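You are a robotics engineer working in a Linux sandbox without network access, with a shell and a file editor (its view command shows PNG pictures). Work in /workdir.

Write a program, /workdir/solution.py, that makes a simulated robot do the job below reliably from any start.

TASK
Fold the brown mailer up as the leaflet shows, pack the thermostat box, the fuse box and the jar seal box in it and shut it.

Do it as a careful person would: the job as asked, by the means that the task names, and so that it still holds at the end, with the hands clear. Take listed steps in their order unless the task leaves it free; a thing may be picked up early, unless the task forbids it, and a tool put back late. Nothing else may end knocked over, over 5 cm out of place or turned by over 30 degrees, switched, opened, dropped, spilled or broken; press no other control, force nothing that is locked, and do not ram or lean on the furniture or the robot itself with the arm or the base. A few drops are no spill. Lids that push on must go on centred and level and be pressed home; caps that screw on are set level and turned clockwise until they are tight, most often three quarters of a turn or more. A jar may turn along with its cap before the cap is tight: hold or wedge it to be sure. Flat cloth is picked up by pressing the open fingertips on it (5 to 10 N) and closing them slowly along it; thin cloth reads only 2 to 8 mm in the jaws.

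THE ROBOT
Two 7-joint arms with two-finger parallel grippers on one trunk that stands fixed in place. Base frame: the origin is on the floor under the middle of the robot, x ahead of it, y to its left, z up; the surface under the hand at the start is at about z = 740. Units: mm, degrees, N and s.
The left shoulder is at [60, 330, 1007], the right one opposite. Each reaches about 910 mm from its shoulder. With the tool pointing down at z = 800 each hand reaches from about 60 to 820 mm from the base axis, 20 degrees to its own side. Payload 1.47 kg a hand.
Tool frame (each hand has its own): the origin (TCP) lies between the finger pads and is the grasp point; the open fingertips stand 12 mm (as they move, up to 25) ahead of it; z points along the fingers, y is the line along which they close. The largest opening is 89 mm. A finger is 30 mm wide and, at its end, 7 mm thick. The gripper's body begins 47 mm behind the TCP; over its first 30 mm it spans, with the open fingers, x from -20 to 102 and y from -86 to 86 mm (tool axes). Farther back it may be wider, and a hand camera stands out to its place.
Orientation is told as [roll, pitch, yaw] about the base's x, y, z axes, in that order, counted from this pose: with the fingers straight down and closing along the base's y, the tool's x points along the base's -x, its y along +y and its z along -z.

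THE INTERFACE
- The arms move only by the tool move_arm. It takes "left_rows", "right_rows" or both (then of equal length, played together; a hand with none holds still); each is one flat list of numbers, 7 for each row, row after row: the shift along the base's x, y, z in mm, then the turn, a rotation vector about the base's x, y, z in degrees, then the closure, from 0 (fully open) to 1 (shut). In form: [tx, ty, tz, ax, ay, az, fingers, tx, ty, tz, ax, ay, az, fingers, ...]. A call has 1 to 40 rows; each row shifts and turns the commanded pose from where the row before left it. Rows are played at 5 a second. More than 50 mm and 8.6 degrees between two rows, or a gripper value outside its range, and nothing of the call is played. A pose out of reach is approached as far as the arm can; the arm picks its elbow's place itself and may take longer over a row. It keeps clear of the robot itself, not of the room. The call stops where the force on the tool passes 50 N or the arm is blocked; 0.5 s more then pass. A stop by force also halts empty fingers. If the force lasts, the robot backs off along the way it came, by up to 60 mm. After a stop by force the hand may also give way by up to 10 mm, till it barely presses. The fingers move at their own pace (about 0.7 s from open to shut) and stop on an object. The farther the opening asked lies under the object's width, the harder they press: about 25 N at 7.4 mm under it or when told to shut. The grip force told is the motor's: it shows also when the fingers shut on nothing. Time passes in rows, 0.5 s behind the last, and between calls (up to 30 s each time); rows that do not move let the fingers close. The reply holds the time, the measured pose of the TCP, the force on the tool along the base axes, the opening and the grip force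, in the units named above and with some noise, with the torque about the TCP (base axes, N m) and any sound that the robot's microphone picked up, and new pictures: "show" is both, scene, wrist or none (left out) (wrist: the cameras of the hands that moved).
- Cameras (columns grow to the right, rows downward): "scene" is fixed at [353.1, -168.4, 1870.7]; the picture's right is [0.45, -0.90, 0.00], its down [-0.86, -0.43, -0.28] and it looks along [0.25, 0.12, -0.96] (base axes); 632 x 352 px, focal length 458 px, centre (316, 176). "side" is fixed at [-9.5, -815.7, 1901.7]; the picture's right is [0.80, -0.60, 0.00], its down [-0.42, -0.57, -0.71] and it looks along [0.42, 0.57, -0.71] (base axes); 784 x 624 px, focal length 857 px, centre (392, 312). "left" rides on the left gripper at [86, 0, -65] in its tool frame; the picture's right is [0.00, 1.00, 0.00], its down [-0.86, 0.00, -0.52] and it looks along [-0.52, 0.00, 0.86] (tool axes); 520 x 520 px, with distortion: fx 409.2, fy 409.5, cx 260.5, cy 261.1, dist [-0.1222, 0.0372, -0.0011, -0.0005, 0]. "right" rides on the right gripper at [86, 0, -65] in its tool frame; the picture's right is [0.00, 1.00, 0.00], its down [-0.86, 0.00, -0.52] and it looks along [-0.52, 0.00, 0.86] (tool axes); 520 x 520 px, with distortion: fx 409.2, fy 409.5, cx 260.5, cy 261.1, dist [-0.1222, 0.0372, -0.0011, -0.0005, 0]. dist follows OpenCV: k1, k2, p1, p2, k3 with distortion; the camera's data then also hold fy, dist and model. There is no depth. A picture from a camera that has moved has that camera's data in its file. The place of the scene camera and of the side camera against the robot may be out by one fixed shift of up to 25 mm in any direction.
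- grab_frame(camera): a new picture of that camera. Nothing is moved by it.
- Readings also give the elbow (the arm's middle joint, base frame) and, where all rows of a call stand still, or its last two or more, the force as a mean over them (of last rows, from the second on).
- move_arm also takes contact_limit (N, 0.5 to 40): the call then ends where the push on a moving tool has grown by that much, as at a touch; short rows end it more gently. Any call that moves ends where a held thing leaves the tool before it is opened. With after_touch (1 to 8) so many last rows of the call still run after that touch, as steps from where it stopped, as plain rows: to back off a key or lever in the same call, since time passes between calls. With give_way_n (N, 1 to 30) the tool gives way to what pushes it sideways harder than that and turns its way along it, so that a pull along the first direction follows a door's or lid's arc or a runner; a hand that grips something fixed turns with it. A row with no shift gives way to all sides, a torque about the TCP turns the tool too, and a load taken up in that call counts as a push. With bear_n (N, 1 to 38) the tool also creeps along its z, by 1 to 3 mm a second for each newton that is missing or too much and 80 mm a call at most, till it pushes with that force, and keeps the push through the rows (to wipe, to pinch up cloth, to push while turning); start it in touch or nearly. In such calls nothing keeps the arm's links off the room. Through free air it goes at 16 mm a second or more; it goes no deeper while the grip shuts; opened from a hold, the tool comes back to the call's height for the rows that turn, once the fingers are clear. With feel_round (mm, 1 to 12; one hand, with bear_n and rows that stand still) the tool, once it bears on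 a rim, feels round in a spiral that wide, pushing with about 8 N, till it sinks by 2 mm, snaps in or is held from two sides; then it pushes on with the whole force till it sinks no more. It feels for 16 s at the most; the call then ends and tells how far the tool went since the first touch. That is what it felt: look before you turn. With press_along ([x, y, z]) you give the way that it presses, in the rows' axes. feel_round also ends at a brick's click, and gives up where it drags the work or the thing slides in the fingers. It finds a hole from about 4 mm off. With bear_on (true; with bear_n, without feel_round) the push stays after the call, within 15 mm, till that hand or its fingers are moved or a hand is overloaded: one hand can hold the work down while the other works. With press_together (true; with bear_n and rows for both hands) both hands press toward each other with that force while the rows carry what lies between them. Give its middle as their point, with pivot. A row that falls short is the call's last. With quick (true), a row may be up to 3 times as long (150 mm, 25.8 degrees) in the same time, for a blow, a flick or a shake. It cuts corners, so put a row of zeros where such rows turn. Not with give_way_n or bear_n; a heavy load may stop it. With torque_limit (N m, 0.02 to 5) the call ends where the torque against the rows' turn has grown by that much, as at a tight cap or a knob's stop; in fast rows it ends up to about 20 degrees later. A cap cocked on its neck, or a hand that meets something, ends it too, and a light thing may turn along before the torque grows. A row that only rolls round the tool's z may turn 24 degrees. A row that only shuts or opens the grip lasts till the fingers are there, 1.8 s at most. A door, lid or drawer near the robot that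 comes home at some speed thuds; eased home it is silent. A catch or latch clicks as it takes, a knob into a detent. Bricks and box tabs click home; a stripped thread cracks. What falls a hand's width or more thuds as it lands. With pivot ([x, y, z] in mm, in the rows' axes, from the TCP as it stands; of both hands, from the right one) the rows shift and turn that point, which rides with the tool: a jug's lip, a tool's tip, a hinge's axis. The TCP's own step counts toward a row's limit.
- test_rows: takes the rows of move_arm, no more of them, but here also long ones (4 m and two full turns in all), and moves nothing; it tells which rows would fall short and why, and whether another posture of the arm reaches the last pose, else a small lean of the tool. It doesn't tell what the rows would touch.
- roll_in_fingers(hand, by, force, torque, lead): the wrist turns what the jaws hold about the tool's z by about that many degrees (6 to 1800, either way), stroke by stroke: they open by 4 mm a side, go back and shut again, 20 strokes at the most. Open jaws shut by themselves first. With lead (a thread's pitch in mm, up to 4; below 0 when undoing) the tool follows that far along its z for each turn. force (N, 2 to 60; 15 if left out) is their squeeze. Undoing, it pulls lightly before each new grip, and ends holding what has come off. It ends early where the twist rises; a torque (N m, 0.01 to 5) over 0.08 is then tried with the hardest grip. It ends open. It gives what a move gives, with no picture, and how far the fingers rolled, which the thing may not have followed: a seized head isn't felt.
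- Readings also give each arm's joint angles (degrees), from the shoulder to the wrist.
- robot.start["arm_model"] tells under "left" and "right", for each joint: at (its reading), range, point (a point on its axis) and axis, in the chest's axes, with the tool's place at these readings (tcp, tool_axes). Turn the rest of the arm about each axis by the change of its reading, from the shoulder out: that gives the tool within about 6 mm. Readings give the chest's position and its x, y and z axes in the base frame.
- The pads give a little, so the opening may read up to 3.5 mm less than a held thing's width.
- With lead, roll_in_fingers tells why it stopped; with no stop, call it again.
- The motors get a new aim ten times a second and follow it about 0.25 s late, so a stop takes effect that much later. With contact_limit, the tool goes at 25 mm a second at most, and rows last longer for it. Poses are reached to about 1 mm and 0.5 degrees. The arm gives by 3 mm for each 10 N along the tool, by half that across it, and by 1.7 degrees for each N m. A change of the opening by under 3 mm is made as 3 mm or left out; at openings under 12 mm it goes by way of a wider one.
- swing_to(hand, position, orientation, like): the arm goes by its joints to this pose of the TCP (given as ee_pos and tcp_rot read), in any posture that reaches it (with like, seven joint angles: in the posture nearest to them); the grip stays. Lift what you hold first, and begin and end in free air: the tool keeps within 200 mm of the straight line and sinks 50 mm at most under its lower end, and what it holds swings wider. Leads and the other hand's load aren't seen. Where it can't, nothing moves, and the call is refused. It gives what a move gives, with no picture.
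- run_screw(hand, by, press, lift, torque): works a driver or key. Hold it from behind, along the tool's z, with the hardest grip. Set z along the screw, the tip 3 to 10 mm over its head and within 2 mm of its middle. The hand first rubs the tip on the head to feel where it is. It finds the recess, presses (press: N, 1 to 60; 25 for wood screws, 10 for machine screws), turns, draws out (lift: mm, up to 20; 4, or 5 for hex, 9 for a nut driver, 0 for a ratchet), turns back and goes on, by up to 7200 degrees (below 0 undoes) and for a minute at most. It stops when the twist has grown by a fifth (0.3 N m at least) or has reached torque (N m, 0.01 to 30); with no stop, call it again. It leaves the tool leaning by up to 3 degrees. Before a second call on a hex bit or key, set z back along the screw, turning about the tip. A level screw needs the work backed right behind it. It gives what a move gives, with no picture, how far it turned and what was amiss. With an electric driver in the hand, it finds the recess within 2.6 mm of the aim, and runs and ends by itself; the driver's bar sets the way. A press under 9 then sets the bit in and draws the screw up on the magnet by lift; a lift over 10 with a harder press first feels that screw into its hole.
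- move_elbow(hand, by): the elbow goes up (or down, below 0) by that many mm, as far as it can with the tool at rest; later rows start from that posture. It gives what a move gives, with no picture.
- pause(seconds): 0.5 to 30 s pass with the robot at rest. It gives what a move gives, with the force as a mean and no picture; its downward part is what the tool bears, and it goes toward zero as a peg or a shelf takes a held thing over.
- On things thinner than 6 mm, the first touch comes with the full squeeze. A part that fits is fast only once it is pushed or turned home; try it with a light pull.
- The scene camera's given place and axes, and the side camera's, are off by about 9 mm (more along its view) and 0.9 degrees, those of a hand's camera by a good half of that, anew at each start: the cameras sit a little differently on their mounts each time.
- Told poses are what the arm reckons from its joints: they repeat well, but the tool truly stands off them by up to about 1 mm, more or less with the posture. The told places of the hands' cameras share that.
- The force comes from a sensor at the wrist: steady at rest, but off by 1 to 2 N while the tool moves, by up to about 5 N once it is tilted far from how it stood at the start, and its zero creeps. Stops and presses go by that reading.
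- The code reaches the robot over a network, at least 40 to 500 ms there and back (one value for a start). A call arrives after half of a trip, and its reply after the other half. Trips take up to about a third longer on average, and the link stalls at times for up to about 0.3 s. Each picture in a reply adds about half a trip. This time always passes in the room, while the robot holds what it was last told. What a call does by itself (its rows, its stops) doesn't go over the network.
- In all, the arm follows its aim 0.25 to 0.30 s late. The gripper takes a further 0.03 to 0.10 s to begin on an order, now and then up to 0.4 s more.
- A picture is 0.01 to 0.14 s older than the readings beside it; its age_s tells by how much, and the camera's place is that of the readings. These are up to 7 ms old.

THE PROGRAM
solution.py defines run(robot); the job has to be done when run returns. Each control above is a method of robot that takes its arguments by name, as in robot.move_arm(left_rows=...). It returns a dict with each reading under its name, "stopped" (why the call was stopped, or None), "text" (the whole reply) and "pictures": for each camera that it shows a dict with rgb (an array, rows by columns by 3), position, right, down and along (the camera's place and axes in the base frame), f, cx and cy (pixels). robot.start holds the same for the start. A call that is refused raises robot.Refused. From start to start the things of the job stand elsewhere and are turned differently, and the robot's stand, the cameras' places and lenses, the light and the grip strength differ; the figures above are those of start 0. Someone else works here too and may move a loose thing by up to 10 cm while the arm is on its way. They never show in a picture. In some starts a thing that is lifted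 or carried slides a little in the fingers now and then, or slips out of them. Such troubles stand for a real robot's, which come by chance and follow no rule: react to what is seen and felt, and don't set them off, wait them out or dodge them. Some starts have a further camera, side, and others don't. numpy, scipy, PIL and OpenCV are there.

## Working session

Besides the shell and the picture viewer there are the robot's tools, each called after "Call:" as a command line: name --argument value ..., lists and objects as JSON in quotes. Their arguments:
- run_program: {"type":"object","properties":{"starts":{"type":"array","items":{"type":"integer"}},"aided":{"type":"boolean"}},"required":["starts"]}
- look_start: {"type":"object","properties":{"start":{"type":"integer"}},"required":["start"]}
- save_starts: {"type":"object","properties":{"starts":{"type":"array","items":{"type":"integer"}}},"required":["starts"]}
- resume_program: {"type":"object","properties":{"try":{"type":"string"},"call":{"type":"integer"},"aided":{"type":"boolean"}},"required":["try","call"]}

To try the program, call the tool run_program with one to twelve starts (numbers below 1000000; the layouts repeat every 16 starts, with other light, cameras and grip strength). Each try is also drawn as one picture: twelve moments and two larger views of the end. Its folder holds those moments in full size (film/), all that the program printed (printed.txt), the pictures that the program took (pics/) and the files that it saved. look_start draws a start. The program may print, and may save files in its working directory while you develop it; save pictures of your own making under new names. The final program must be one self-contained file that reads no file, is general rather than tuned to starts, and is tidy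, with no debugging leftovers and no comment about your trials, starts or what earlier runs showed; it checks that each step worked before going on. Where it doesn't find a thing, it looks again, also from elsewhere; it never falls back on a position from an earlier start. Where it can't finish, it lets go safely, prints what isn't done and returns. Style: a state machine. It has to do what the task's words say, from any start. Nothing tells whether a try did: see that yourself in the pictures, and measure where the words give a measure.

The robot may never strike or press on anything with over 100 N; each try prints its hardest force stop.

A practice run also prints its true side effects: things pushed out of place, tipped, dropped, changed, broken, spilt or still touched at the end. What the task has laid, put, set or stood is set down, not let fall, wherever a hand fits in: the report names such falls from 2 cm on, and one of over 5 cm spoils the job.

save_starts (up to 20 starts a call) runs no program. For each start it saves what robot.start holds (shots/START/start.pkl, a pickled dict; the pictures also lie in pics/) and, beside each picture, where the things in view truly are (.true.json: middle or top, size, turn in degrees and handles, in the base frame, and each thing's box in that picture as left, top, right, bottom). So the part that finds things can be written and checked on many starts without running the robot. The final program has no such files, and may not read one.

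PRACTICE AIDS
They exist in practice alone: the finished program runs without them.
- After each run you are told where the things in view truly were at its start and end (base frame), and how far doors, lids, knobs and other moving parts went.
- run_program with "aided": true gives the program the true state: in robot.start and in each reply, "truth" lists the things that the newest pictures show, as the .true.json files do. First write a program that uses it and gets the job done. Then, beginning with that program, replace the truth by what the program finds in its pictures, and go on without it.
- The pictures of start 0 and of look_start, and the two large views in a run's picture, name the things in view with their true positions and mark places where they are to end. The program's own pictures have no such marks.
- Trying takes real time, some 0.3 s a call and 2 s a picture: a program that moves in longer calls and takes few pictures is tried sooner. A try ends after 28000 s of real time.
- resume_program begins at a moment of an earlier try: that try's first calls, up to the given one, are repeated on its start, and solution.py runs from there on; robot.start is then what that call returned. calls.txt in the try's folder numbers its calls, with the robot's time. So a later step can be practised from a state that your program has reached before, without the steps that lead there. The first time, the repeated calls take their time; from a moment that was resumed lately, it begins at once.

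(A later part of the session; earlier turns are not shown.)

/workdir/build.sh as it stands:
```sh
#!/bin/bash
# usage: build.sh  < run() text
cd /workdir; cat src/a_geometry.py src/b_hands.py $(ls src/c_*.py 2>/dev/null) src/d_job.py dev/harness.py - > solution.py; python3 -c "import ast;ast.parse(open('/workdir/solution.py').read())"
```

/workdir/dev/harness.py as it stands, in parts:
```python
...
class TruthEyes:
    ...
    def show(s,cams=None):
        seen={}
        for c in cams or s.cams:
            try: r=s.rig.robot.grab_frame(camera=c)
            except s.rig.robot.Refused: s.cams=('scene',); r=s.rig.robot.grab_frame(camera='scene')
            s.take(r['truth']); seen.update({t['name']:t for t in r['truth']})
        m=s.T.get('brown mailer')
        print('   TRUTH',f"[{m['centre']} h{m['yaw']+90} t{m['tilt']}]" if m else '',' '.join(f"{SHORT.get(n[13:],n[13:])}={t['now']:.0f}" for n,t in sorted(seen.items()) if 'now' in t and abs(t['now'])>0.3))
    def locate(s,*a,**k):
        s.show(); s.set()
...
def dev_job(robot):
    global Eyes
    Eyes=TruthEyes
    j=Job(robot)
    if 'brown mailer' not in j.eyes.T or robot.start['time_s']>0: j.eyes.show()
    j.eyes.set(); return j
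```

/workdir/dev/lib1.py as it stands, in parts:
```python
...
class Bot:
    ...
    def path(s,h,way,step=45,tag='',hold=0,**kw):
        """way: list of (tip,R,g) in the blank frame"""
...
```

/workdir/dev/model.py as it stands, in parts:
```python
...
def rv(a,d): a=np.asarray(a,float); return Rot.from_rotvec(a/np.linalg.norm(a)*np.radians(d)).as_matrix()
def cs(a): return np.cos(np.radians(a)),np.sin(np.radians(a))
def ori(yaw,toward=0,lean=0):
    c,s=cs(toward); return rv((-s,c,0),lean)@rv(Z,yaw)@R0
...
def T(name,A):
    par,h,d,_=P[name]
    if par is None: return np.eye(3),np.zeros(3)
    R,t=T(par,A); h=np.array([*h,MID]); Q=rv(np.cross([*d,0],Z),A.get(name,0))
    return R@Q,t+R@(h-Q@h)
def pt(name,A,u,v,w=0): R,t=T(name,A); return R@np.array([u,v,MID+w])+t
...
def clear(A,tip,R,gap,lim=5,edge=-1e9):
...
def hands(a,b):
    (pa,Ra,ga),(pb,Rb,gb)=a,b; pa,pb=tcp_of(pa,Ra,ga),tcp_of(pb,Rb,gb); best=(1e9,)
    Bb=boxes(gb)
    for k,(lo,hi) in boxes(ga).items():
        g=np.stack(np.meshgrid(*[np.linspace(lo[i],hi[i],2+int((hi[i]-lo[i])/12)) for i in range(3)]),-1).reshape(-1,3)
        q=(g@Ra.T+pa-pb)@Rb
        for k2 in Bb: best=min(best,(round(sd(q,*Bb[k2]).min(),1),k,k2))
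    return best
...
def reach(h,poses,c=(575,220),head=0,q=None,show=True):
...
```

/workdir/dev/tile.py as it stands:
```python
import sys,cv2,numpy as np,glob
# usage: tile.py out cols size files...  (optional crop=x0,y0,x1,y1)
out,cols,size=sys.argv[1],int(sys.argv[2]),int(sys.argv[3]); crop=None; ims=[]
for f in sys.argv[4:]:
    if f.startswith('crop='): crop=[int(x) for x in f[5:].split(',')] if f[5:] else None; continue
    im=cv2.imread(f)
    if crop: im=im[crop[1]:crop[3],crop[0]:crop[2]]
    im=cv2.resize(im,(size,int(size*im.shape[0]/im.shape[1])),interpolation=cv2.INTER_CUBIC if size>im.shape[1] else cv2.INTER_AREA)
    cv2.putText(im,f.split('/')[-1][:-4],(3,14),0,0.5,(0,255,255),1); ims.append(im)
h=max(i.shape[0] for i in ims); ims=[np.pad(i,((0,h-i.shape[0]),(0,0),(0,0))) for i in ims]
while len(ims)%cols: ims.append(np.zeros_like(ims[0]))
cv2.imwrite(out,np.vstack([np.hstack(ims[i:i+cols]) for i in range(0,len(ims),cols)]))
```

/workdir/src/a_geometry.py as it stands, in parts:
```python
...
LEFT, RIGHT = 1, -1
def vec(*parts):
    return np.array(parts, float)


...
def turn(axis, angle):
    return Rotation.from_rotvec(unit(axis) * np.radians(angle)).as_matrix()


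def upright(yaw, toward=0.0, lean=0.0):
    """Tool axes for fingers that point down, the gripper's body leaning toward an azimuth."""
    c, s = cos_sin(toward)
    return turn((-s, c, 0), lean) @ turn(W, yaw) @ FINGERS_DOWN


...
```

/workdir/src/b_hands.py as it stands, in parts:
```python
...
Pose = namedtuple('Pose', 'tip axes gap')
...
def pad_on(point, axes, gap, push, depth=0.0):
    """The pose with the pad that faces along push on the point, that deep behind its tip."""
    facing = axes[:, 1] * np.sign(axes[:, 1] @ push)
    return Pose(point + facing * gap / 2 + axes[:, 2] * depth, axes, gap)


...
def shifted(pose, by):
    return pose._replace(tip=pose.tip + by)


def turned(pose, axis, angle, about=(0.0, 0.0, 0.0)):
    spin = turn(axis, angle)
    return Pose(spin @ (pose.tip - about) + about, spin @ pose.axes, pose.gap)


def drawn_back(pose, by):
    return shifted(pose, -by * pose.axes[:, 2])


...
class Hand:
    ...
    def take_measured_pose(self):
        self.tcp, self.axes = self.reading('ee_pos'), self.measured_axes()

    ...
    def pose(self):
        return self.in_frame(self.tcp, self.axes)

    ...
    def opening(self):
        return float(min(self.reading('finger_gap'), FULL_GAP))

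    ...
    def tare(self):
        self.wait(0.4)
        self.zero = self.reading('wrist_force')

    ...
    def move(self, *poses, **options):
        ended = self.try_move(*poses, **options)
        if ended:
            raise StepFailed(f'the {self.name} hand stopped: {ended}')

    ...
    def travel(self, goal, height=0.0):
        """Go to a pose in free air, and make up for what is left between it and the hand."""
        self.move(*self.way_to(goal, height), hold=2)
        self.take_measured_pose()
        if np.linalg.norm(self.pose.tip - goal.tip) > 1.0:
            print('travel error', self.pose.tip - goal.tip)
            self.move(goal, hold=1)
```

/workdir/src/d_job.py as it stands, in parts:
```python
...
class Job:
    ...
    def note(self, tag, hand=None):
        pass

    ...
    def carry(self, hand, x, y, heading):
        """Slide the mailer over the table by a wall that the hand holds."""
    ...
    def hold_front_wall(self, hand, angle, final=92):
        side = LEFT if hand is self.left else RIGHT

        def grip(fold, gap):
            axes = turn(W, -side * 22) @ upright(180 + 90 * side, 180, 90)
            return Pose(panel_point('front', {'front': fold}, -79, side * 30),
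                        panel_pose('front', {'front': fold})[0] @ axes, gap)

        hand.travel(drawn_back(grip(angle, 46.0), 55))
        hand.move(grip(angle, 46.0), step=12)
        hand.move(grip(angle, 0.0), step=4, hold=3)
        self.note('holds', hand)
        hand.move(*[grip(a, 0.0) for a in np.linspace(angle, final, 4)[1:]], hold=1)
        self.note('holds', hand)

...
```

View /workdir/runs/026_start0/film.png

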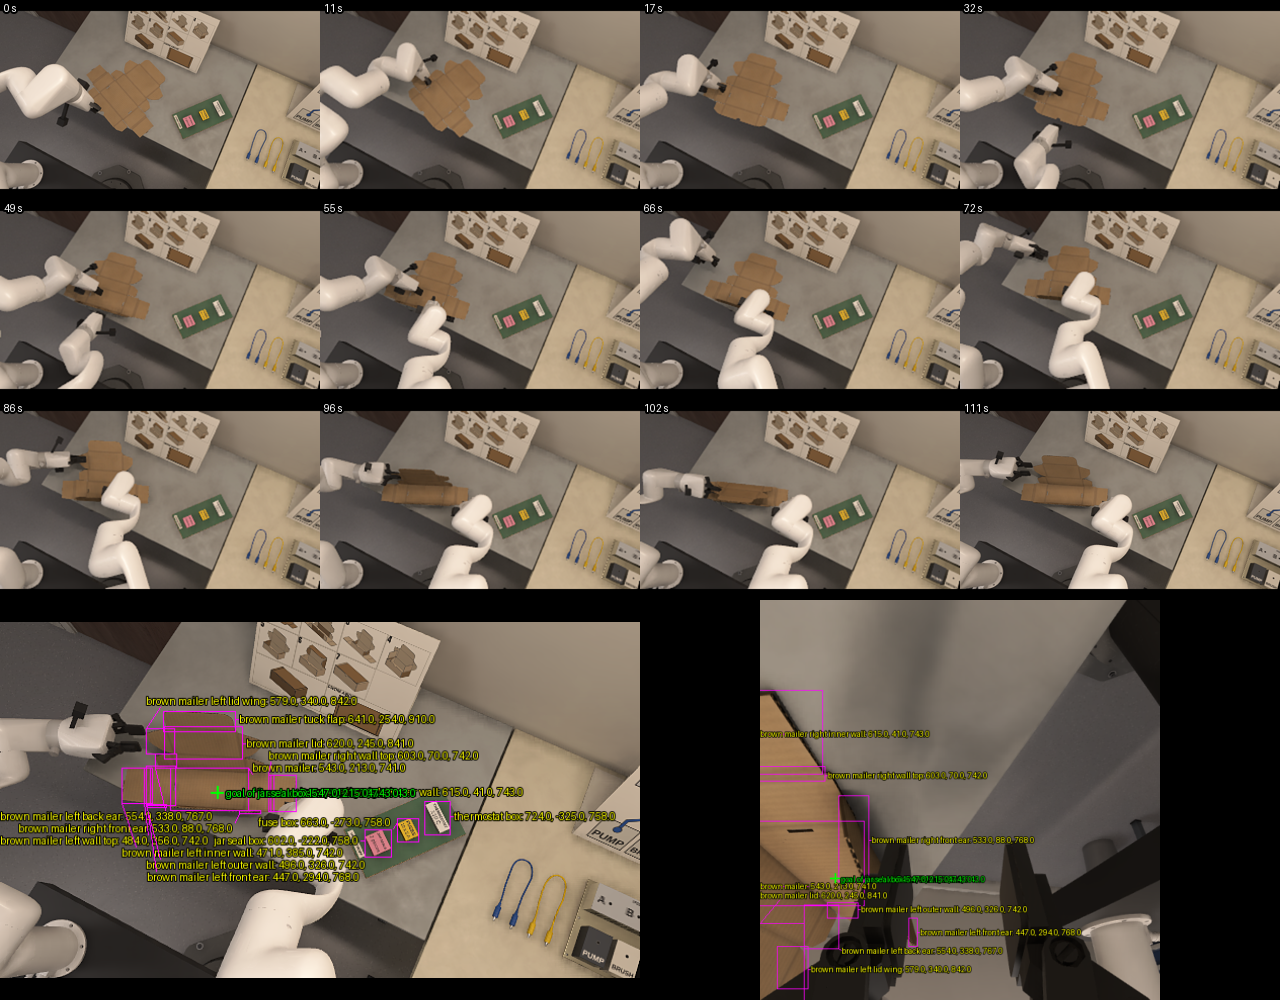

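```bash
cd /workdir
cat > v/t_ear.py <<'EOF'
import sys; sys.path.insert(0,'/workdir/dev')
from model import *
def ear_pose(e,s,a,b,gap,lean,h=19):
    R=ori(90*s,90*s,lean)
    # lead pad's upper corner at (a,b)
    tip=np.array([e*(49-a+gap/2), s*(90+b+15*np.cos(np.radians(lean))), h])
    return tip,R,gap
for lean in(55,60):
  print('lean',lean)
  for e,nm,W_ in((1,'eLB','B'),(-1,'eLF','F')):
    for th,a,b,gap,wall in((0,-32,65,50,71),(0,-32,28,50,71),(45,8,21,50,80),(90,20,1,50,71),(130,21,-24,50,71),(158,12,-24,14,90),(158,12,-24,14,75)):
        A={'F':85,'B':71,nm:th}; 
        if e==1: A['B']=wall
        else: A['eLB']=86
        print(nm,th,clear(A,*ear_pose(e,1,a,b,gap,lean),lim=4))
hold=lambda s:(pt('F',{'F':85},-79,s*30),T('F',{'F':85})[0]@rv(Z,-s*22)@ori(180+90*s,180,90),0)
print(hands(hold(-1),ear_pose(-1,1,12,-24,14,58)))
for c,hd in(((560,210),20),((560,210),10)):
  print('L',c,hd); reach('left',[ear_pose(1,1,-32,65,50,58),ear_pose(1,1,12,-24,14,58),ear_pose(-1,1,-25,65,50,58),ear_pose(-1,1,12,-24,14,58)],c,hd)
for c,hd in(((560,210),0),((600,240),0),((600,240),-10)):
  print('R',c,hd); reach('right',[ear_pose(1,-1,-32,65,50,58),ear_pose(1,-1,12,-24,14,58),ear_pose(-1,-1,-25,65,50,58),ear_pose(-1,-1,12,-24,14,58)],c,hd)
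  reach('left',[hold(1)],c,hd)
EOF
python3 v/t_ear.py
```

```text
lean 55
eLB 0 []
eLB 0 []
eLB 45 ['eLB:tip+=0.4', 'LO:tip+=3.9']
eLB 90 ['eLB:tip+=-0.4', 'LO:tip+=3.9']
eLB 130 ['eLB:tip+=-0.5', 'wL:body=-2.1']
eLB 158 ['B:fin-=0.6', 'LID:cam=2.7', 'eLB:fin-=0.6', 'wL:cam=-8.1']
eLB 158 ['B:fin-=-7.6', 'eLB:fin-=-7.6', 'wL:body=-0.5']
eLF 0 []
eLF 0 []
eLF 45 ['eLF:tip-=1.6', 'LO:tip-=3.9']
eLF 90 ['eLF:tip-=-0.2', 'LO:tip-=3.9']
eLF 130 ['eLF:tip-=-2.8']
eLF 158 ['F:fin+=-3.2', 'eLF:fin+=-3.3']
eLF 158 ['F:fin+=-3.2', 'eLF:fin+=-3.3']
lean 60
eLB 0 []
eLB 0 []
eLB 45 ['eLB:tip+=0.2', 'LO:tip+=3.2']
eLB 90 ['eLB:tip+=-0.4', 'LO:tip+=3.2']
eLB 130 ['base:tip+=3.3', 'eLB:tip+=-0.3', 'wL:body=3.4']
eLB 158 ['base:tip+=3.3', 'B:fin-=0.6', 'eLB:fin-=0.6', 'wL:cam=-7.6']
eLB 158 ['base:tip+=3.3', 'B:fin-=-7.6', 'eLB:fin-=-7.6']
eLF 0 []
eLF 0 []
eLF 45 ['eLF:tip-=1.4', 'LO:tip-=3.2']
eLF 90 ['eLF:tip-=-0.1', 'LO:tip-=3.2']
eLF 130 ['base:tip-=3.3', 'eLF:tip-=-2.8']
eLF 158 ['base:tip-=3.3', 'F:fin+=-3.1', 'eLF:fin+=-3.1']
eLF 158 ['base:tip-=3.3', 'F:fin+=-3.1', 'eLF:fin+=-3.1']
(np.float64(82.2), 'tip+', 'tip+')
L (560, 210) 20
0 [ -33   42    5  103   61   67 -142] err 0 0
1 [ -28   33   10  119   71   57 -146] err 0 0
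2 [ -38   18    5  145   67   62 -161] err 0 0
3 [ -29   23   12  137   77   55 -155] err 0 0
L (560, 210) 10
0 [ -30   51    5   87   53   74 -137] err 0 0
1 [ -26   39    9  109   61   63 -143] err 0 0
2 [ -36   25    3  132   56   68 -157] err 0 0
3 [ -29   29   10  127   64   61 -151] err 0 0
R (560, 210) 0
0 [  10   57   11   79   68   51 -124] err 0 0
1 [  17   53   16   87   75   40 -127] err 0 0
2 [   5   32   23  125   93   40 -152] err 0 0
3 [  14   44   24  105   87   33 -140] err 0 0
0 [ -1  13   5 135  41  32  58] err 0 0
R (600, 240) 0
0 [   1   71   33   63   39   44 -107] err 0 0
1 [   7   67   37   73   43   31 -108] err 0 0
2 [ -20   55   57  117   61   14 -136] err 0 0
3 [  -1   60   47   96   54   18 -121] err 0 0
0 [ -7  19   7 127  36  35  59] err 0 0
R (600, 240) -10
0 [  -7   63   41   86   49   24 -116] err 0 0
1 [   2   65   45   86   53   14 -115] err 0 0
2 [ -29   87   81  122   63  -26 -151] err 0 0
3 [  -3   64   57   98   78    1 -142] err 0 0
0 [-10  21   8 122  31  41  52] err 0 0
```

```bash
cd /workdir && cat > v/t_ear.py <<'EOF'
import sys; sys.path.insert(0,'/workdir/dev')
from model import *
def ear_pose(e,s,a,b,gap,lean=58,h=20):
    sl=22 if e==1 else 0
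    R=ori((90+sl)*s,(90+sl)*s,lean)
    corner=np.array([e*(49-a),s*(90+b),0]); y=R[:,1]*np.sign(R[0,1])*e
    tip=corner+y*gap/2-15*R[:,0]; tip[2]=h
    return tip,R,gap
for e,nm,W_ in((1,'eLB','B'),(-1,'eLF','F')):
    for th,a,b,gap,wall in((0,-42,62,50,71),(0,-42,26,50,71),(0,-30,26,50,71),(45,8,21,50,80),(90,20,1,50,71),(130,21,-24,50,71),(158,11,-24,20,90),(158,11,-24,20,80)):
        A={'F':85,'B':71,nm:th}; 
        if e==1: A['B']=wall
        else: A['eLB']=86
        print(nm,th,clear(A,*ear_pose(e,1,a,b,gap),lim=8))
hold=lambda s:(pt('F',{'F':85},-79,s*30),T('F',{'F':85})[0]@rv(Z,-s*22)@ori(180+90*s,180,90),0)
for c,hd in(((560,210),20),):
  print('L',c,hd); reach('left',[ear_pose(1,1,-42,62,50),ear_pose(1,1,12,-24,14),ear_pose(-1,1,-25,65,50),ear_pose(-1,1,12,-24,14)],c,hd)
for c,hd in(((560,210),20),((560,210),10),((615,240),10),((615,240),0)):
  print('R',c,hd); reach('right',[ear_pose(1,-1,-42,62,50),ear_pose(1,-1,12,-24,14),ear_pose(-1,-1,-25,65,50),ear_pose(-1,-1,12,-24,14)],c,hd)
EOF
python3 v/t_ear.py
```

```text
eLB 0 []
eLB 0 ['eLB:fin+=5.8']
eLB 0 ['eLB:fin+=-5.3']
eLB 45 ['eLB:fin+=-3.1', 'LO:tip+=4.5']
eLB 90 ['eLB:tip+=-1.6', 'LO:tip+=4.5']
eLB 130 ['base:tip+=4.5', 'B:fin-=7.7', 'eLF:lnk+1=2.4', 'eLB:tip+=-0.1']
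eLB 158 ['base:tip+=4.5', 'B:fin-=-0.6', 'eLB:fin-=-0.6', 'LO:tip-=5.8', 'wL:cam=1.1']
eLB 158 ['base:tip+=4.5', 'B:fin-=-6.2', 'eLB:fin-=-6.3', 'LO:tip-=5.8']
eLF 0 []
eLF 0 []
eLF 0 []
eLF 45 ['eLF:tip-=1.4', 'LO:tip-=4.6']
eLF 90 ['eLF:tip-=-0.4', 'LO:tip-=4.6']
eLF 130 ['base:tip-=4.5', 'eLF:tip-=-2.8']
eLF 158 ['base:tip-=4.5', 'F:fin+=3.5', 'eLF:tip-=2.4']
eLF 158 ['base:tip-=4.5', 'F:fin+=3.5', 'eLF:tip-=2.4']
L (560, 210) 20
0 [ -33   33    7  119   84   52 -147] err 0 0
1 [ -28   25   14  133  101   45 -156] err 0 0
2 [ -38   18    6  145   67   62 -161] err 0 0
3 [ -30   23   13  137   77   55 -155] err 0 0
R (560, 210) 20
0 [   4   75   34   56   36   43 -103] err 0 0
1 [   1   65   43   83   44   24 -112] err 0 0
2 [ -17   54   42  103   36   46 -125] err 0 0
3 [  -3   62   41   87   34   44 -116] err 0 0
R (560, 210) 10
0 [  -6   66   42   81   44   23 -111] err 0 0
1 [  -5   65   53   94   52    6 -119] err 0 0
2 [ -25   52   53  118   44   28 -128] err 0 0
3 [  -8   59   48  101   41   27 -118] err 0 0
R (615, 240) 10
0 [  3  77  39  56  31  32 -96] err 0 0
1 [   4   71   46   76   37   14 -101] err 0 0
2 [ -19   60   51  104   33   30 -117] err 0 0
3 [  -2   67   46   83   29   33 -107] err 0 0
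R (615, 240) 0
0 [ -8  72  51  81  32   9 -99] err 0 0
1 [  -1   73   56   87   35   -5 -100] err 0 0
2 [ -27   65   63  118   29    8 -112] err 0 0
3 [  -7   68   55   95   28   14 -104] err 0 0
```

```bash
cd /workdir && cat >> src/d_job.py <<'EOF'

    def release(self, hand, gap=36.0, by=45.0):
        hand.move(hand.pose._replace(gap=gap), hold=1)
        hand.move(drawn_back(hand.pose, by))

    def fold_ear(self, hand, side, end):
        """Sweep an ear round its hinge with one finger and squeeze it to its wall."""
        out = side * (112 if end > 0 else 90)
        axes = upright(out, out, 58)

        def at(inward, outward, gap=50.0):
            corner = vec(end * (49 - inward), side * (90 + outward), 0)
            tip = pad_on(corner - 15 * axes[:, 0], axes, gap, end * U).tip
            return Pose(vec(*tip[:2], 20), axes, gap)

        first = -42 if end > 0 else -28
        hand.travel(at(first, 64), 20 if hand.pose.tip[2] < 40 else 90)
        hand.move(at(first, 27), step=15)
        hand.move(at(-14, 27), at(6, 21), at(17, 11), at(21, 0), at(21, -24), step=7)
        self.note('swept', hand); self.eyes.show()
        hand.move(at(11, -24, 20.0 if end > 0 else 13.0), step=4, hold=3)
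        self.note('squeezed', hand); self.eyes.show()
        hand.move(at(21, -24), step=6, hold=1)
        hand.move(at(21, 8), at(10, 64), step=15)
        self.eyes.show()
EOF
./build.sh <<'EOF'
def run(robot):
    j=dev_job(robot); L,R=j.left,j.right
    L.move(drawn_back(L.pose,40))
    R.travel(Pose(vec(-60,-220,100),R.pose.axes,50.))
    j.hold_front_wall(L,73,85)
    j.carry(L,560,210,15); j.eyes.locate()
    j.fold_ear(R,RIGHT,1); j.fold_ear(R,RIGHT,-1)
    j.eyes.locate()
EOF
```

```text
(no output)
```

Call:
resume_program --try "026_start0" --call 55 --aided true

```text
start 0: the program ran to its end; ended at 167 s after 29 calls; force stops 0; side effects: parcel front is still touched; picture: runs/027_start0/film.png
truly, at the start (base frame, mm): brown mailer middle [551.0, 137.0, 741.0], turned -112.0 degrees; thermostat box middle [724.0, -325.0, 758.0], turned -130.0 degrees; brown mailer inside top [555.0, 135.0, 743.0], turned -112.0 degrees; fuse box middle [663.0, -273.0, 758.0], turned -130.0 degrees; jar seal box middle [602.0, -222.0, 758.0], turned -130.0 degrees; brown mailer front wall middle [480.0, 166.0, 741.0], turned to 0.0 degrees (shut 90.0, open 0.0); brown mailer right front ear middle [438.0, 63.0, 741.0], turned to -0.0 degrees (shut 90.0, open 0.0); brown mailer left front ear middle [523.0, 268.0, 741.0], turned to -0.0 degrees (shut 90.0, open 0.0); brown mailer right outer wall middle [505.0, 23.0, 741.0], turned to -0.0 degrees (shut 90.0, open 0.0); brown mailer right wall top middle [493.0, -7.0, 741.0], turned to -0.0 degrees (shut 90.0, open 0.0); brown mailer left outer wall middle [598.0, 250.0, 741.0], turned to -0.0 degrees (shut 90.0, open 0.0); brown mailer back wall middle [624.0, 107.0, 741.0],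 turned to -0.0 degrees (shut 90.0, open 0.0); brown mailer right inner wall middle [481.0, -36.0, 741.0], turned to -0.0 degrees (shut 90.0, open 0.0); brown mailer left wall top middle [610.0, 280.0, 741.0], turned to -0.0 degrees (shut 90.0, open 0.0); brown mailer right back ear middle [580.0, 5.0, 741.0], turned to 0.0 degrees (shut 90.0, open 0.0); brown mailer left back ear middle [664.0, 210.0, 741.0], turned to 0.0 degrees (shut 90.0, open 0.0)
truly, at the end (base frame, mm): brown mailer middle [560.0, 211.0, 742.0], turned -75.0 degrees; thermostat box middle [724.0, -325.0, 758.0], turned -130.0 degrees; brown mailer inside top [564.0, 212.0, 743.0], turned -75.0 degrees; fuse box middle [663.0, -273.0, 758.0], turned -130.0 degrees; jar seal box middle [602.0, -222.0, 758.0], turned -130.0 degrees; brown mailer front wall middle [510.0, 198.0, 771.0], turned to 84.7 degrees (shut 90.0, open 0.0); brown mailer right inner wall middle [607.0, 31.0, 743.0], turned to -0.0 degrees (shut 90.0, open 0.0); brown mailer right wall top middle [599.0, 61.0, 742.0], turned to 1.1 degrees (shut 90.0, open 0.0); brown mailer left front ear middle [481.0, 305.0, 769.0], turned to -1.0 degrees (shut 90.0, open 0.0); brown mailer right outer wall middle [591.0, 93.0, 742.0], turned to 0.6 degrees (shut 90.0, open 0.0); brown mailer right front ear middle [554.0, 115.0, 771.0], turned to 85.1 degrees (shut 90.0, open 0.0); brown mailer left outer wall middle [528.0, 329.0, 742.0], turned to 0.4 degrees (shut 90.0, open 0.0); brown mailer back wall middle [619.0, 227.0, 768.0], turned to 65.9 degrees (shut 90.0, open 0.0); brown mailer right back ear middle [624.0, 130.0, 775.0], turned to 78.2 degrees (shut 90.0, open 0.0); brown mailer left back ear middle [590.0, 334.0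, 766.0], turned to -1.2 degrees (shut 90.0, open 0.0); brown mailer left wall top middle [520.0, 361.0, 742.0], turned to -0.0 degrees (shut 90.0, open 0.0)
truly, parts that move: brown mailer front wall turns from 90 (shut) to 0 (open) degrees: 0 at the start, 0 to 137.9 on the way, 84.7 at the end; brown mailer right front ear turns from 90 (shut) to 0 (open) degrees: -0 at the start, -6.3 to 158.9 on the way, 85.1 at the end; brown mailer left front ear turns from 90 (shut) to 0 (open) degrees: -0 at the start, -6.4 to -0 on the way, -1 at the end; brown mailer right outer wall turns from 90 (shut) to 0 (open) degrees: -0 at the start, -0 to 3.2 on the way, 0.6 at the end; brown mailer right wall top turns from 90 (shut) to 0 (open) degrees: -0 at the start, -0 to 2 on the way, 1.1 at the end; brown mailer left outer wall turns from 90 (shut) to 0 (open) degrees: -0 at the start, -0 to 1.1 on the way, 0.4 at the end; brown mailer back wall turns from 90 (shut) to 0 (open) degrees: -0 at the start, -0 to 111.9 on the way, 65.9 at the end; brown mailer right inner wall turns from 90 (shut) to 0 (open) degrees: -0 at the start, -0 to -0 on the way, -0 at the end
   TRUTH [[543.0, 213.0, 741.0] h23.0 t0] eLB=-1 eLF=-1 wL=3 LID=1 eRF=-1 RT=1
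holds t=127 l tip [-56.8  29.3  29.4] F [ 0.3 -1.3  0.2] gap 2.7 
holds t=129 l tip [-51.5  30.2  30.8] F [ 0.5 -1.   0.5] gap 2.7 
   TRUTH [[560.0, 211.0, 742.0] h15.0 t0] B=68 F=85 eLB=-1 eLF=-1 wL=3 LO=0 LID=0 eRF=-1 RT=1
travel error [ 1.1  0.1 -0.1]
swept t=144 r tip [ 46.8 -82.3  19.7] F [-0.1 -0.8  0.2] gap 50.5 
   TRUTH [[560.0, 211.0, 742.0] h15.0 t0] B=73 F=85 eLF=-1 LO=0 LID=0 eRB=130 eRF=-1 wR=1 RO=1 RT=1
squeezed t=146 r tip [ 45.  -81.2  19.9] F [ 1.3 -3.3  0.2] gap 19.4 
   TRUTH [[558.0, 213.0, 742.0] h15.0 t0] B=84 F=85 eLF=-1 LO=0 eRB=146 eRF=-1 wR=1 RO=1 RT=1
   TRUTH [[560.0, 211.0, 742.0] h15.0 t0] B=67 F=85 eLB=-1 eLF=-1 LO=0 eRB=78 eRF=-1 wR=1 RO=1 RT=1
swept t=159 r tip [-52.9 -73.6  20.9] F [ 0.1 -0.8 -0.6] gap 50.5 
   TRUTH [[559.0, 211.0, 742.0] h15.0 t0] B=66 F=85 eLB=-1 eLF=-1 LO=0 eRB=78 eRF=134 RO=1 RT=1
squeezed t=162 r tip [-45.5 -72.7  19.9] F [-3.1  0.1  0.8] gap 12.5 
   TRUTH [[561.0, 213.0, 742.0] h16.0 t0] B=66 F=85 eLB=-1 eLF=-1 LO=0 eRB=78 eRF=159 RO=1 RT=1
   TRUTH [[560.0, 211.0, 742.0] h15.0 t0] B=66 F=85 eLB=-1 eLF=-1 LO=0 eRB=78 eRF=85 RO=1 RT=1
   TRUTH [[560.0, 211.0, 742.0] h15.0 t0] B=66 F=85 eLB=-1 eLF=-1 LO=0 eRB=78 eRF=85 RO=1 RT=1
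```

```bash
cd /workdir && cat > v/t_side.py <<'EOF'
import sys; sys.path.insert(0,'/workdir/dev')
from model import *
def key(ao,curl,d,lam,gap=None):
    A={'LO':ao,'LT':curl*.52,'LI':curl*.48}
    p=pt('LI',A,0,158+d,-1.4)[1:]; n=-(T('LI',A)[0]@Z)[1:]; t=(T('LI',A)[0]@Y)[1:]
    c,s=cs(lam); up=np.array([-c,s]); back=np.array([s,c])
    pts=[0*up,6.5*up,12.5*up+10*back]; k=int(np.argmin([q@n for q in pts]))
    a=p-n*(pts[k]@n)-t*(3*up@t)          # A pad tip
    o=pt('LO',A,0,93,-1.4)[1:]; no=-(T('LO',A)[0]@Z)[1:]; to=(T('LO',A)[0]@Y)[1:]
    g=((o-a)@no)/(-up@no)
    if gap is None: gap=g
    b=a-gap*up
    return A,a,gap,g,(b-o)@to,(b-o)@no
K=[(12,8,38,50,0),(25,14,37,50,0),(40,25,36,50,0),(52,43,35,52,0),(57,62,33,55,30),(58,82,31,55,40),(61,98,30,52,None),(70,106,30,42,None),(80,114,30,30,None),(87,124,30,16,None),(90,138,31,5,None),(90,157,32,0,None),(90,179,32,0,None)]
poses=[]
for k in K:
    A,a,gap,g,e,off=key(*k); R=ori(0,90,k[3]); c,s=cs(k[3])
    tip=np.array([0,*(a-gap/2*np.array([-c,s]))]); poses.append((tip,R,gap))
    A.update(F=85,B=67,eLF=88,eLB=88)
    print(k,'A',a,'gap %.0f touch %.0f e %.0f off %.0f'%(gap,g,e,off),clear(A,tip,R,gap,lim=-1))
hold=(pt('F',{'F':85},-79,-30),T('F',{'F':85})[0]@rv(Z,22)@ori(90,180,90),0)
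print(hands(hold,poses[-1]))
for c,hd in(((560,210),15),((615,240),20)):
  print('L',c,hd); reach('left',[poses[i] for i in(0,4,8,12)],c,hd)
mir=lambda p:(p[0]*[1,-1,1],np.diag([1,-1,1])@p[1]@np.diag([1,-1,1]),p[2])
for c,hd in(((560,210),15),((560,210),0),((615,240),0)):
  print('R',c,hd); reach('right',[mir(poses[i]) for i in(0,4,8,12)],c,hd);  reach('left',[poses[12]],c,hd)
EOF
python3 v/t_side.py
```

```text
(12, 8, 38, 50, 0) A [198.8  13.2] gap 0 touch -10 e 106 off 9 ['LI:fin-=-5.2']
(25, 14, 37, 50, 0) A [189.2  42. ] gap 0 touch -3 e 104 off 2 []
(40, 25, 36, 50, 0) A [164.1  72.1] gap 0 touch 10 e 100 off -10 []
(52, 43, 35, 52, 0) A [132.8  86.6] gap 0 touch 23 e 92 off -22 []
(57, 62, 33, 55, 30) A [112.1  84.3] gap 30 touch 33 e 69 off -3 []
(58, 82, 31, 55, 40) A [102.   76.6] gap 40 touch 36 e 53 off 3 []
(61, 98, 30, 52, None) A [93.7 69.7] gap 37 touch 37 e 46 off 0 []
(70, 106, 30, 42, None) A [81.6 65. ] gap 37 touch 37 e 42 off -0 []
(80, 114, 30, 30, None) A [70.7 57.8] gap 35 touch 35 e 40 off 0 []
(87, 124, 30, 16, None) A [65.5 49.6] gap 32 touch 32 e 39 off -0 []
(90, 138, 31, 5, None) A [66.1 41. ] gap 28 touch 28 e 37 off 0 []
(90, 157, 32, 0, None) A [73.  32.8] gap 21 touch 21 e 31 off 0 []
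(90, 179, 32, 0, None) A [84.4 27.4] gap 10 touch 10 e 26 off -0 []
(np.float64(55.6), 'aux', 'body2')
L (560, 210) 15
0 [-30  30  -2 120  56  64 122] err 0 0
1 [-26  22   2 125  62  65 127] err 0 0
2 [-11  15   4 129  47  41 151] err 0 0
3 [ 55  28 -52 125  34  42 175] err 0 0
L (615, 240) 20
0 [-31  34  -1 114  58  63 126] err 0 0
1 [-28  27   4 117  63  64 131] err 0 0
2 [-11  22   2 120  46  42 155] err 0 0
3 [ 47  37 -51 113  38  48 175] err 0 0
R (560, 210) 15
0 [ 15  52   2  83  58  61 144] err 0 0
1 [ 18  48   6  83  62  60 149] err 0 0
2 [ 36  48  -5  78  42  52 173] err 0 0
3 [ 71  85 -86  55  83  90 175] err 0 7
0 [   0   18    4  127   -2   36 -159] err 0 0
R (560, 210) 0
0 [ -33   64   60  115   -3   16 -175] err 0 0
1 [ -27   64   64  111    0   15 -171] err 0 0
2 [   4   47   39   97   -3   28 -149] err 0 0
3 [  31   53   18   68  -16   61 -130] err 0 0
0 [  -2   21    6  121   -4   38 -174] err 0 0
R (615, 240) 0
0 [ -23   67   56   99   -1   23 -175] err 0 0
1 [ -16   67   60   94    1   22 -171] err 0 0
2 [  11   57   35   76   -5   37 -148] err 0 0
3 [  41   85    0    9    0   86 -139] err 12 1
0 [  -9   30   10  108   -7   43 -175] err 0 0
```

```bash
cd /workdir && python3 - <<'EOF'
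s=open('v/t_side.py').read()
s=s.replace("R=ori(0,90,k[3]); c,s=cs(k[3])","R=rv(X,-k[3])@ori(180,180,20); c,s=cs(k[3])")
s=s.replace("tip=np.array([0,*(a-gap/2*np.array([-c,s]))])","tip=np.array([0,*(a-gap/2*np.array([-c,s])+5*np.array([s,c]))])")
s=s.replace("A.update(F=85,B=67","A.update(F=85,B=78")
s=s.replace("for c,hd in(((560,210),15),((560,210),0),((615,240),0)):","for c,hd in(((560,210),20),((615,240),20),((615,240),0)):")
open('v/t_side.py','w').write(s)
EOF
python3 v/t_side.py | cut -c1-150
```

```text
(12, 8, 38, 50, 0) A [198.8  13.2] gap 0 touch -10 e 106 off 9 ['LI:fin+=-5.2']
(25, 14, 37, 50, 0) A [189.2  42. ] gap 0 touch -3 e 104 off 2 []
(40, 25, 36, 50, 0) A [164.1  72.1] gap 0 touch 10 e 100 off -10 []
(52, 43, 35, 52, 0) A [132.8  86.6] gap 0 touch 23 e 92 off -22 []
(57, 62, 33, 55, 30) A [112.1  84.3] gap 30 touch 33 e 69 off -3 []
(58, 82, 31, 55, 40) A [102.   76.6] gap 40 touch 36 e 53 off 3 []
(61, 98, 30, 52, None) A [93.7 69.7] gap 37 touch 37 e 46 off 0 []
(70, 106, 30, 42, None) A [81.6 65. ] gap 37 touch 37 e 42 off -0 []
(80, 114, 30, 30, None) A [70.7 57.8] gap 35 touch 35 e 40 off 0 []
(87, 124, 30, 16, None) A [65.5 49.6] gap 32 touch 32 e 39 off -0 []
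(90, 138, 31, 5, None) A [66.1 41. ] gap 28 touch 28 e 37 off 0 []
(90, 157, 32, 0, None) A [73.  32.8] gap 21 touch 21 e 31 off 0 []
(90, 179, 32, 0, None) A [84.4 27.4] gap 10 touch 10 e 26 off -0 []
(np.float64(55.3), 'aux', 'body2')
L (560, 210) 15
0 [-32  21   1 136  82  52 -78] err 0 0
1 [-27  12   6 141  87  53 -70] err 0 0
2 [-13   9  15 141  85  19 -59] err 0 0
3 [ 51  15 -42 144  11   6  16] err 0 0
L (615, 240) 20
0 [-29  25  -2 130  85  51 -75] err 0 0
1 [-25  17   3 134  90  50 -68] err 0 0
2 [-10  15   9 133  82  18 -53] err 0 0
3 [ 42  22 -36 134  18  11  12] err 0 0
R (560, 210) 20
0 [-19  58  48 100  33  22 -34] err 0 0
1 [-16  56  54 102  38  19 -30] err 0 0
2 [16 42 25 99 25 15 -6] err 0 0
3 [ 52  44 -12  90   1  28  24] err 0 0
0 [  3  10   0 143 -42  11  63] err 0 0
R (615, 240) 20
0 [-13  68  48  83  17  27 -20] err 0 0
1 [ -9  65  53  84  20  24 -16] err 0 0
2 [17 54 26 80  9 23  6] err 0 0
3 [43 56 -3 67 -8 39 28] err 0 0
0 [ 30  19 -27 135   0  10  26] err 0 0
R (615, 240) 0
0 [-22  63  52 116 -14 -13  20] err 0 0
1 [-14  61  55 110 -10 -13  25] err 0 0
2 [27 44 15 97  4  6 36] err 0 0
3 [ 53  54 -12  71  -7  42  51] err 0 0
0 [  0  21   0 129   0  10   0] err 0 0
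```

```bash
cd /workdir && cat >> src/d_job.py <<'EOF'

    # Where the inner finger's tip goes to roll a side wall in: v, w, lean, opening.
    ROLL_IN = [(196, 11, 50, 0), (187, 42, 50, 0), (177, 58, 50, 0), (163, 72, 50, 0),
               (148, 81, 51, 0), (133, 86, 52, 14), (112, 84, 55, 30), (102, 76.6, 55, 38),
               (93.7, 69.7, 52, 38), (81.6, 65, 42, 37), (70.7, 57.8, 30, 35), (65.5, 49.6, 16, 32),
               (66.1, 41, 5, 28), (73, 32.8, 0, 21), (79, 28, 0, 15)]

    def fold_side_wall(self, hand, side, holder):
        def at(v, w, lean, gap):
            axes = turn(U, -side * lean) @ upright(180, 180, 20)
            return drawn_back(pad_on(vec(0, side * v, w), axes, gap, side * V), 5)

        level, first = holder.pose, at(*self.ROLL_IN[0])
        hand.travel(shifted(first, vec(0, side * 40, 25)), 110)
        holder.move(turned(level, U, side * 10, vec(0, -side * 94, 0)), step=3, hold=1)
        self.note('rolled', holder); self.eyes.show()
        hand.tare()
        hand.move(shifted(first, side * 30 * V), first, step=8)
        holder.move(level, step=3)
        self.note('under', hand); self.eyes.show()
        for a, b in ((1, 4), (4, 7), (7, 9), (9, 11), (11, 13), (13, 15)):
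            hand.move(*[at(*key) for key in self.ROLL_IN[a:b]], step=6, hold=1)
            self.note(f'key {b - 1}', hand); self.eyes.show()
        hand.move(hand.pose._replace(gap=0.0, tip=hand.pose.tip + side * 3 * V), hold=3)
        self.note('squeezed', hand); self.eyes.show()
EOF
./build.sh <<'EOF'
def run(robot):
    j=dev_job(robot); L,R=j.left,j.right
    L.gap=0.; L.take_measured_pose()
    j.release(L); L.move(shifted(L.pose,vec(0,130,30)))
    j.hold_front_wall(R,73,85); j.eyes.locate()
    j.fold_ear(L,LEFT,1); j.fold_ear(L,LEFT,-1)
    j.eyes.locate()
    j.fold_side_wall(L,LEFT,R)
EOF
```

```text
(no output)
```

```bash
cd /workdir && tail -2 runs/027_start0/calls.txt; sed -i 's/        hand.travel(drawn_back(grip(angle, 46.0), 55))/        hand.travel(drawn_back(grip(angle, 46.0), 55), 85)/' src/d_job.py solution.py
```

```text
83 166.1 s grab_frame
84 166.5 s grab_frame
```

Call:
resume_program --try "027_start0" --call 84 --aided true

```text
start 0: the program ran to its end; ended at 256 s after 49 calls; force stops 0; side effects: parcel front is still touched; parcel left side is still touched; parcel left inner is still touched; picture: runs/028_start0/film.png
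truly, at the start (base frame, mm): brown mailer middle [551.0, 137.0, 741.0], turned -112.0 degrees; thermostat box middle [724.0, -325.0, 758.0], turned -130.0 degrees; brown mailer inside top [555.0, 135.0, 743.0], turned -112.0 degrees; fuse box middle [663.0, -273.0, 758.0], turned -130.0 degrees; jar seal box middle [602.0, -222.0, 758.0], turned -130.0 degrees; brown mailer front wall middle [480.0, 166.0, 741.0], turned to 0.0 degrees (shut 90.0, open 0.0); brown mailer right front ear middle [438.0, 63.0, 741.0], turned to -0.0 degrees (shut 90.0, open 0.0); brown mailer left front ear middle [523.0, 268.0, 741.0], turned to -0.0 degrees (shut 90.0, open 0.0); brown mailer right outer wall middle [505.0, 23.0, 741.0], turned to -0.0 degrees (shut 90.0, open 0.0); brown mailer right wall top middle [493.0, -7.0, 741.0], turned to -0.0 degrees (shut 90.0, open 0.0); brown mailer left outer wall middle [598.0, 250.0, 741.0], turned to -0.0 degrees (shut 90.0, open 0.0); brown mailer back wall middle [624.0, 107.0, 741.0], turned to -0.0 degrees (shut 90.0, open 0.0); brown mailer right inner wall middle [481.0, -36.0, 741.0], turned to -0.0 degrees (shut 90.0, open 0.0); brown mailer left wall top middle [610.0, 280.0, 741.0], turned to -0.0 degrees (shut 90.0, open 0.0); brown mailer right back ear middle [580.0, 5.0, 741.0], turned to 0.0 degrees (shut 90.0, open 0.0); brown mailer left back ear middle [664.0, 210.0, 741.0], turned to 0.0 degrees (shut 90.0, open 0.0)
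truly, at the end (base frame, mm): brown mailer middle [560.0, 211.0, 742.0], turned -75.0 degrees; thermostat box middle [724.0, -325.0, 758.0], turned -130.0 degrees; brown mailer inside top [564.0, 212.0, 744.0], turned -75.0 degrees; fuse box middle [663.0, -273.0, 758.0], turned -130.0 degrees; jar seal box middle [602.0, -222.0, 758.0], turned -130.0 degrees; brown mailer left wall top middle [537.0, 299.0, 800.0], turned to 82.2 degrees (shut 90.0, open 0.0); brown mailer left inner wall middle [540.0, 286.0, 774.0], turned to 78.4 degrees (shut 90.0, open 0.0); brown mailer left outer wall middle [536.0, 302.0, 771.0], turned to 88.4 degrees (shut 90.0, open 0.0); brown mailer front wall middle [510.0, 198.0, 771.0], turned to 84.8 degrees (shut 90.0, open 0.0); brown mailer left front ear middle [508.0, 290.0, 771.0], turned to 89.1 degrees (shut 90.0, open 0.0); brown mailer left back ear middle [577.0, 309.0, 775.0], turned to 88.7 degrees (shut 90.0, open 0.0); brown mailer right front ear middle [554.0, 114.0, 772.0], turned to 84.9 degrees (shut 90.0, open 0.0); brown mailer left lid wing middle [623.0, 334.0, 837.0], turned to 3.0 degrees (shut 90.0, open 0.0); brown mailer back wall middle [619.0, 226.0, 769.0], turned to 65.1 degrees (shut 90.0, open 0.0); brown mailer right back ear middle [624.0, 130.0, 776.0], turned to 78.1 degrees (shut 90.0, open 0.0); brown mailer right outer wall middle [591.0, 92.0, 743.0], turned to 0.9 degrees (shut 90.0, open 0.0)
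truly, parts that move: brown mailer front wall turns from 90 (shut) to 0 (open) degrees: 0 at the start, 0 to 85.3 on the way, 84.8 at the end; brown mailer right front ear turns from 90 (shut) to 0 (open) degrees: -0 at the start, -1 to 158.9 on the way, 84.9 at the end; brown mailer left front ear turns from 90 (shut) to 0 (open) degrees: -0 at the start, -1 to 161.9 on the way, 89.1 at the end; brown mailer right outer wall turns from 90 (shut) to 0 (open) degrees: -0 at the start, -0 to 8.6 on the way, 0.9 at the end; brown mailer right wall top turns from 90 (shut) to 0 (open) degrees: -0 at the start, -0 to 1.1 on the way, 1.1 at the end; brown mailer left outer wall turns from 90 (shut) to 0 (open) degrees: -0 at the start, -0 to 91.4 on the way, 88.4 at the end; brown mailer back wall turns from 90 (shut) to 0 (open) degrees: -0 at the start, -0 to 85.6 on the way, 65.1 at the end; brown mailer right inner wall turns from 90 (shut) to 0 (open) degrees: -0 at the start, -0 to -0 on the way, -0 at the end
1 LO=0 eRB=78 eRF=85 RO=1 RT=1
swept t=199 l tip [48.3 82.8 20. ] F [ 1.1 -1.3  0.9] gap 51.3 
   TRUTH [[561.0, 210.0, 742.0] h15.0 t0] B=73 F=84 eLB=130 eLF=-1 wL=3 LO=0 eRB=78 eRF=85 RO=1
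squeezed t=201 l tip [45.3 79.6 20.6] F [2.8 1.5 0.8] gap 20.9 
   TRUTH [[561.0, 208.0, 742.0] h14.0 t0] B=86 F=85 eLB=147 eLF=-1 wL=3 LO=0 eRB=78 eRF=85 RO=1
   TRUTH [[561.0, 211.0, 742.0] h15.0 t0] B=67 F=84 eLB=79 eLF=-1 wL=3 LO=0 eRB=78 eRF=85 RO=1
swept t=213 l tip [-53.4  74.   19.4] F [ 2.  -1.   0.6] gap 50.9 
   TRUTH [[560.0, 211.0, 742.0] h15.0 t0] B=66 F=84 eLB=79 eLF=137 LO=0 eRB=78 eRF=85 RO=1 RT=1
squeezed t=216 l tip [-45.7  72.9  19.2] F [-0.3 -3.2  1.3] gap 12.2 
   TRUTH [[562.0, 211.0, 742.0] h14.0 t0] B=66 F=84 eLB=79 eLF=162 LO=0 eRB=78 eRF=85 RO=1 RT=1
   TRUTH [[561.0, 211.0, 742.0] h15.0 t0] B=66 F=84 eLB=79 eLF=87 LO=0 eRB=78 eRF=85 RO=1 RT=1
   TRUTH [[561.0, 211.0, 742.0] h15.0 t0] B=66 F=84 eLB=79 eLF=87 LO=0 eRB=78 eRF=85 RO=1 RT=1
rolled t=228 r tip [-52.7 -36.6  43.4] F [-0.3 -0.6  0. ] gap 2.7 
   TRUTH [[561.0, 209.0, 759.0] h15.0 t10] B=65 F=85 eLF=87 LO=0 eRB=78 eRF=85 RO=9 RT=1
under t=234 l tip [ -2.2 200.1  13.6] F [-0.1  0.4 -0.6] gap 0.0 
   TRUTH [[560.0, 211.0, 742.0] h15.0 t0] B=65 F=84 eLB=79 eLF=87 LI=6 LO=12 LT=7 eRB=78 eRF=85 RO=1 RT=1
key 3 t=238 l tip [ -2.6 167.1  75.5] F [ 0.1  0.7 -0.4] gap 0.0 
   TRUTH [[560.0, 211.0, 742.0] h15.0 t0] B=65 F=84 eLB=79 eLF=87 LI=7 wL=3 LO=45 LT=8 eRB=78 eRF=85 RO=1
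key 6 t=242 l tip [ -1.7 125.   74.9] F [0.1 0.4 0. ] gap 29.6 
   TRUTH [[560.0, 211.0, 742.0] h15.0 t0] B=65 F=84 eLB=83 eLF=87 LI=5 wL=3 LO=78 LT=6 eRB=78 eRF=85 RO=1
key 8 t=244 l tip [ -1.6 110.5  58. ] F [0.4 1.6 1.4] gap 38.8 
   TRUTH [[561.0, 210.0, 742.0] h15.0 t0] B=65 F=85 eLB=90 eLF=90 LI=3 wL=3 LO=90 LT=6 eRB=78 eRF=85 RO=1
key 10 t=247 l tip [ 0.5 88.8 58.9] F [-0.6  1.9 10.7] gap 36.1 
   TRUTH [[561.0, 209.0, 742.0] h15.0 t0] B=65 F=85 eLB=92 eLF=104 LI=10 wL=3 LO=91 LT=72 eRB=78 eRF=85 RO=1
key 12 t=250 l tip [ 2.6 80.9 54.3] F [ 1.1  2.8 16.3] gap 33.4 
   TRUTH [[560.0, 210.0, 742.0] h15.0 t0] B=65 F=85 eLB=89 eLF=89 LI=28 wL=3 LO=89 LT=80 eRB=78 eRF=85 RO=1
key 14 t=253 l tip [ 4.5 82.3 45.6] F [ 2.6 -4.2 21.6] gap 36.1 
   TRUTH [[560.0, 210.0, 742.0] h15.0 t0] B=65 F=85 eLB=89 eLF=89 LI=77 wL=3 LO=88 LT=83 eRB=78 eRF=85 RO=1
squeezed t=255 l tip [ 4.2 82.5 45.9] F [ 2.2 -7.4 21.9] gap 36.9 
   TRUTH [[560.0, 211.0, 742.0] h15.0 t0] B=65 F=85 eLB=89 eLF=89 LI=78 wL=3 LO=88 LT=82 eRB=78 eRF=85 RO=1
```

```bash
cd /workdir && ls runs/028_start0/pics | tail -12; python3 dev/tile.py v/a.png 4 320 crop=330,120,490,280 $(ls runs/028_start0/pics/*side.png | tail -8)
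```

```text
157_side.json
157_side.png
159_side.json
159_side.png
161_side.json
161_side.png
163_side.json
163_side.png
165_side.json
165_side.png
168_side.json
168_side.png
```

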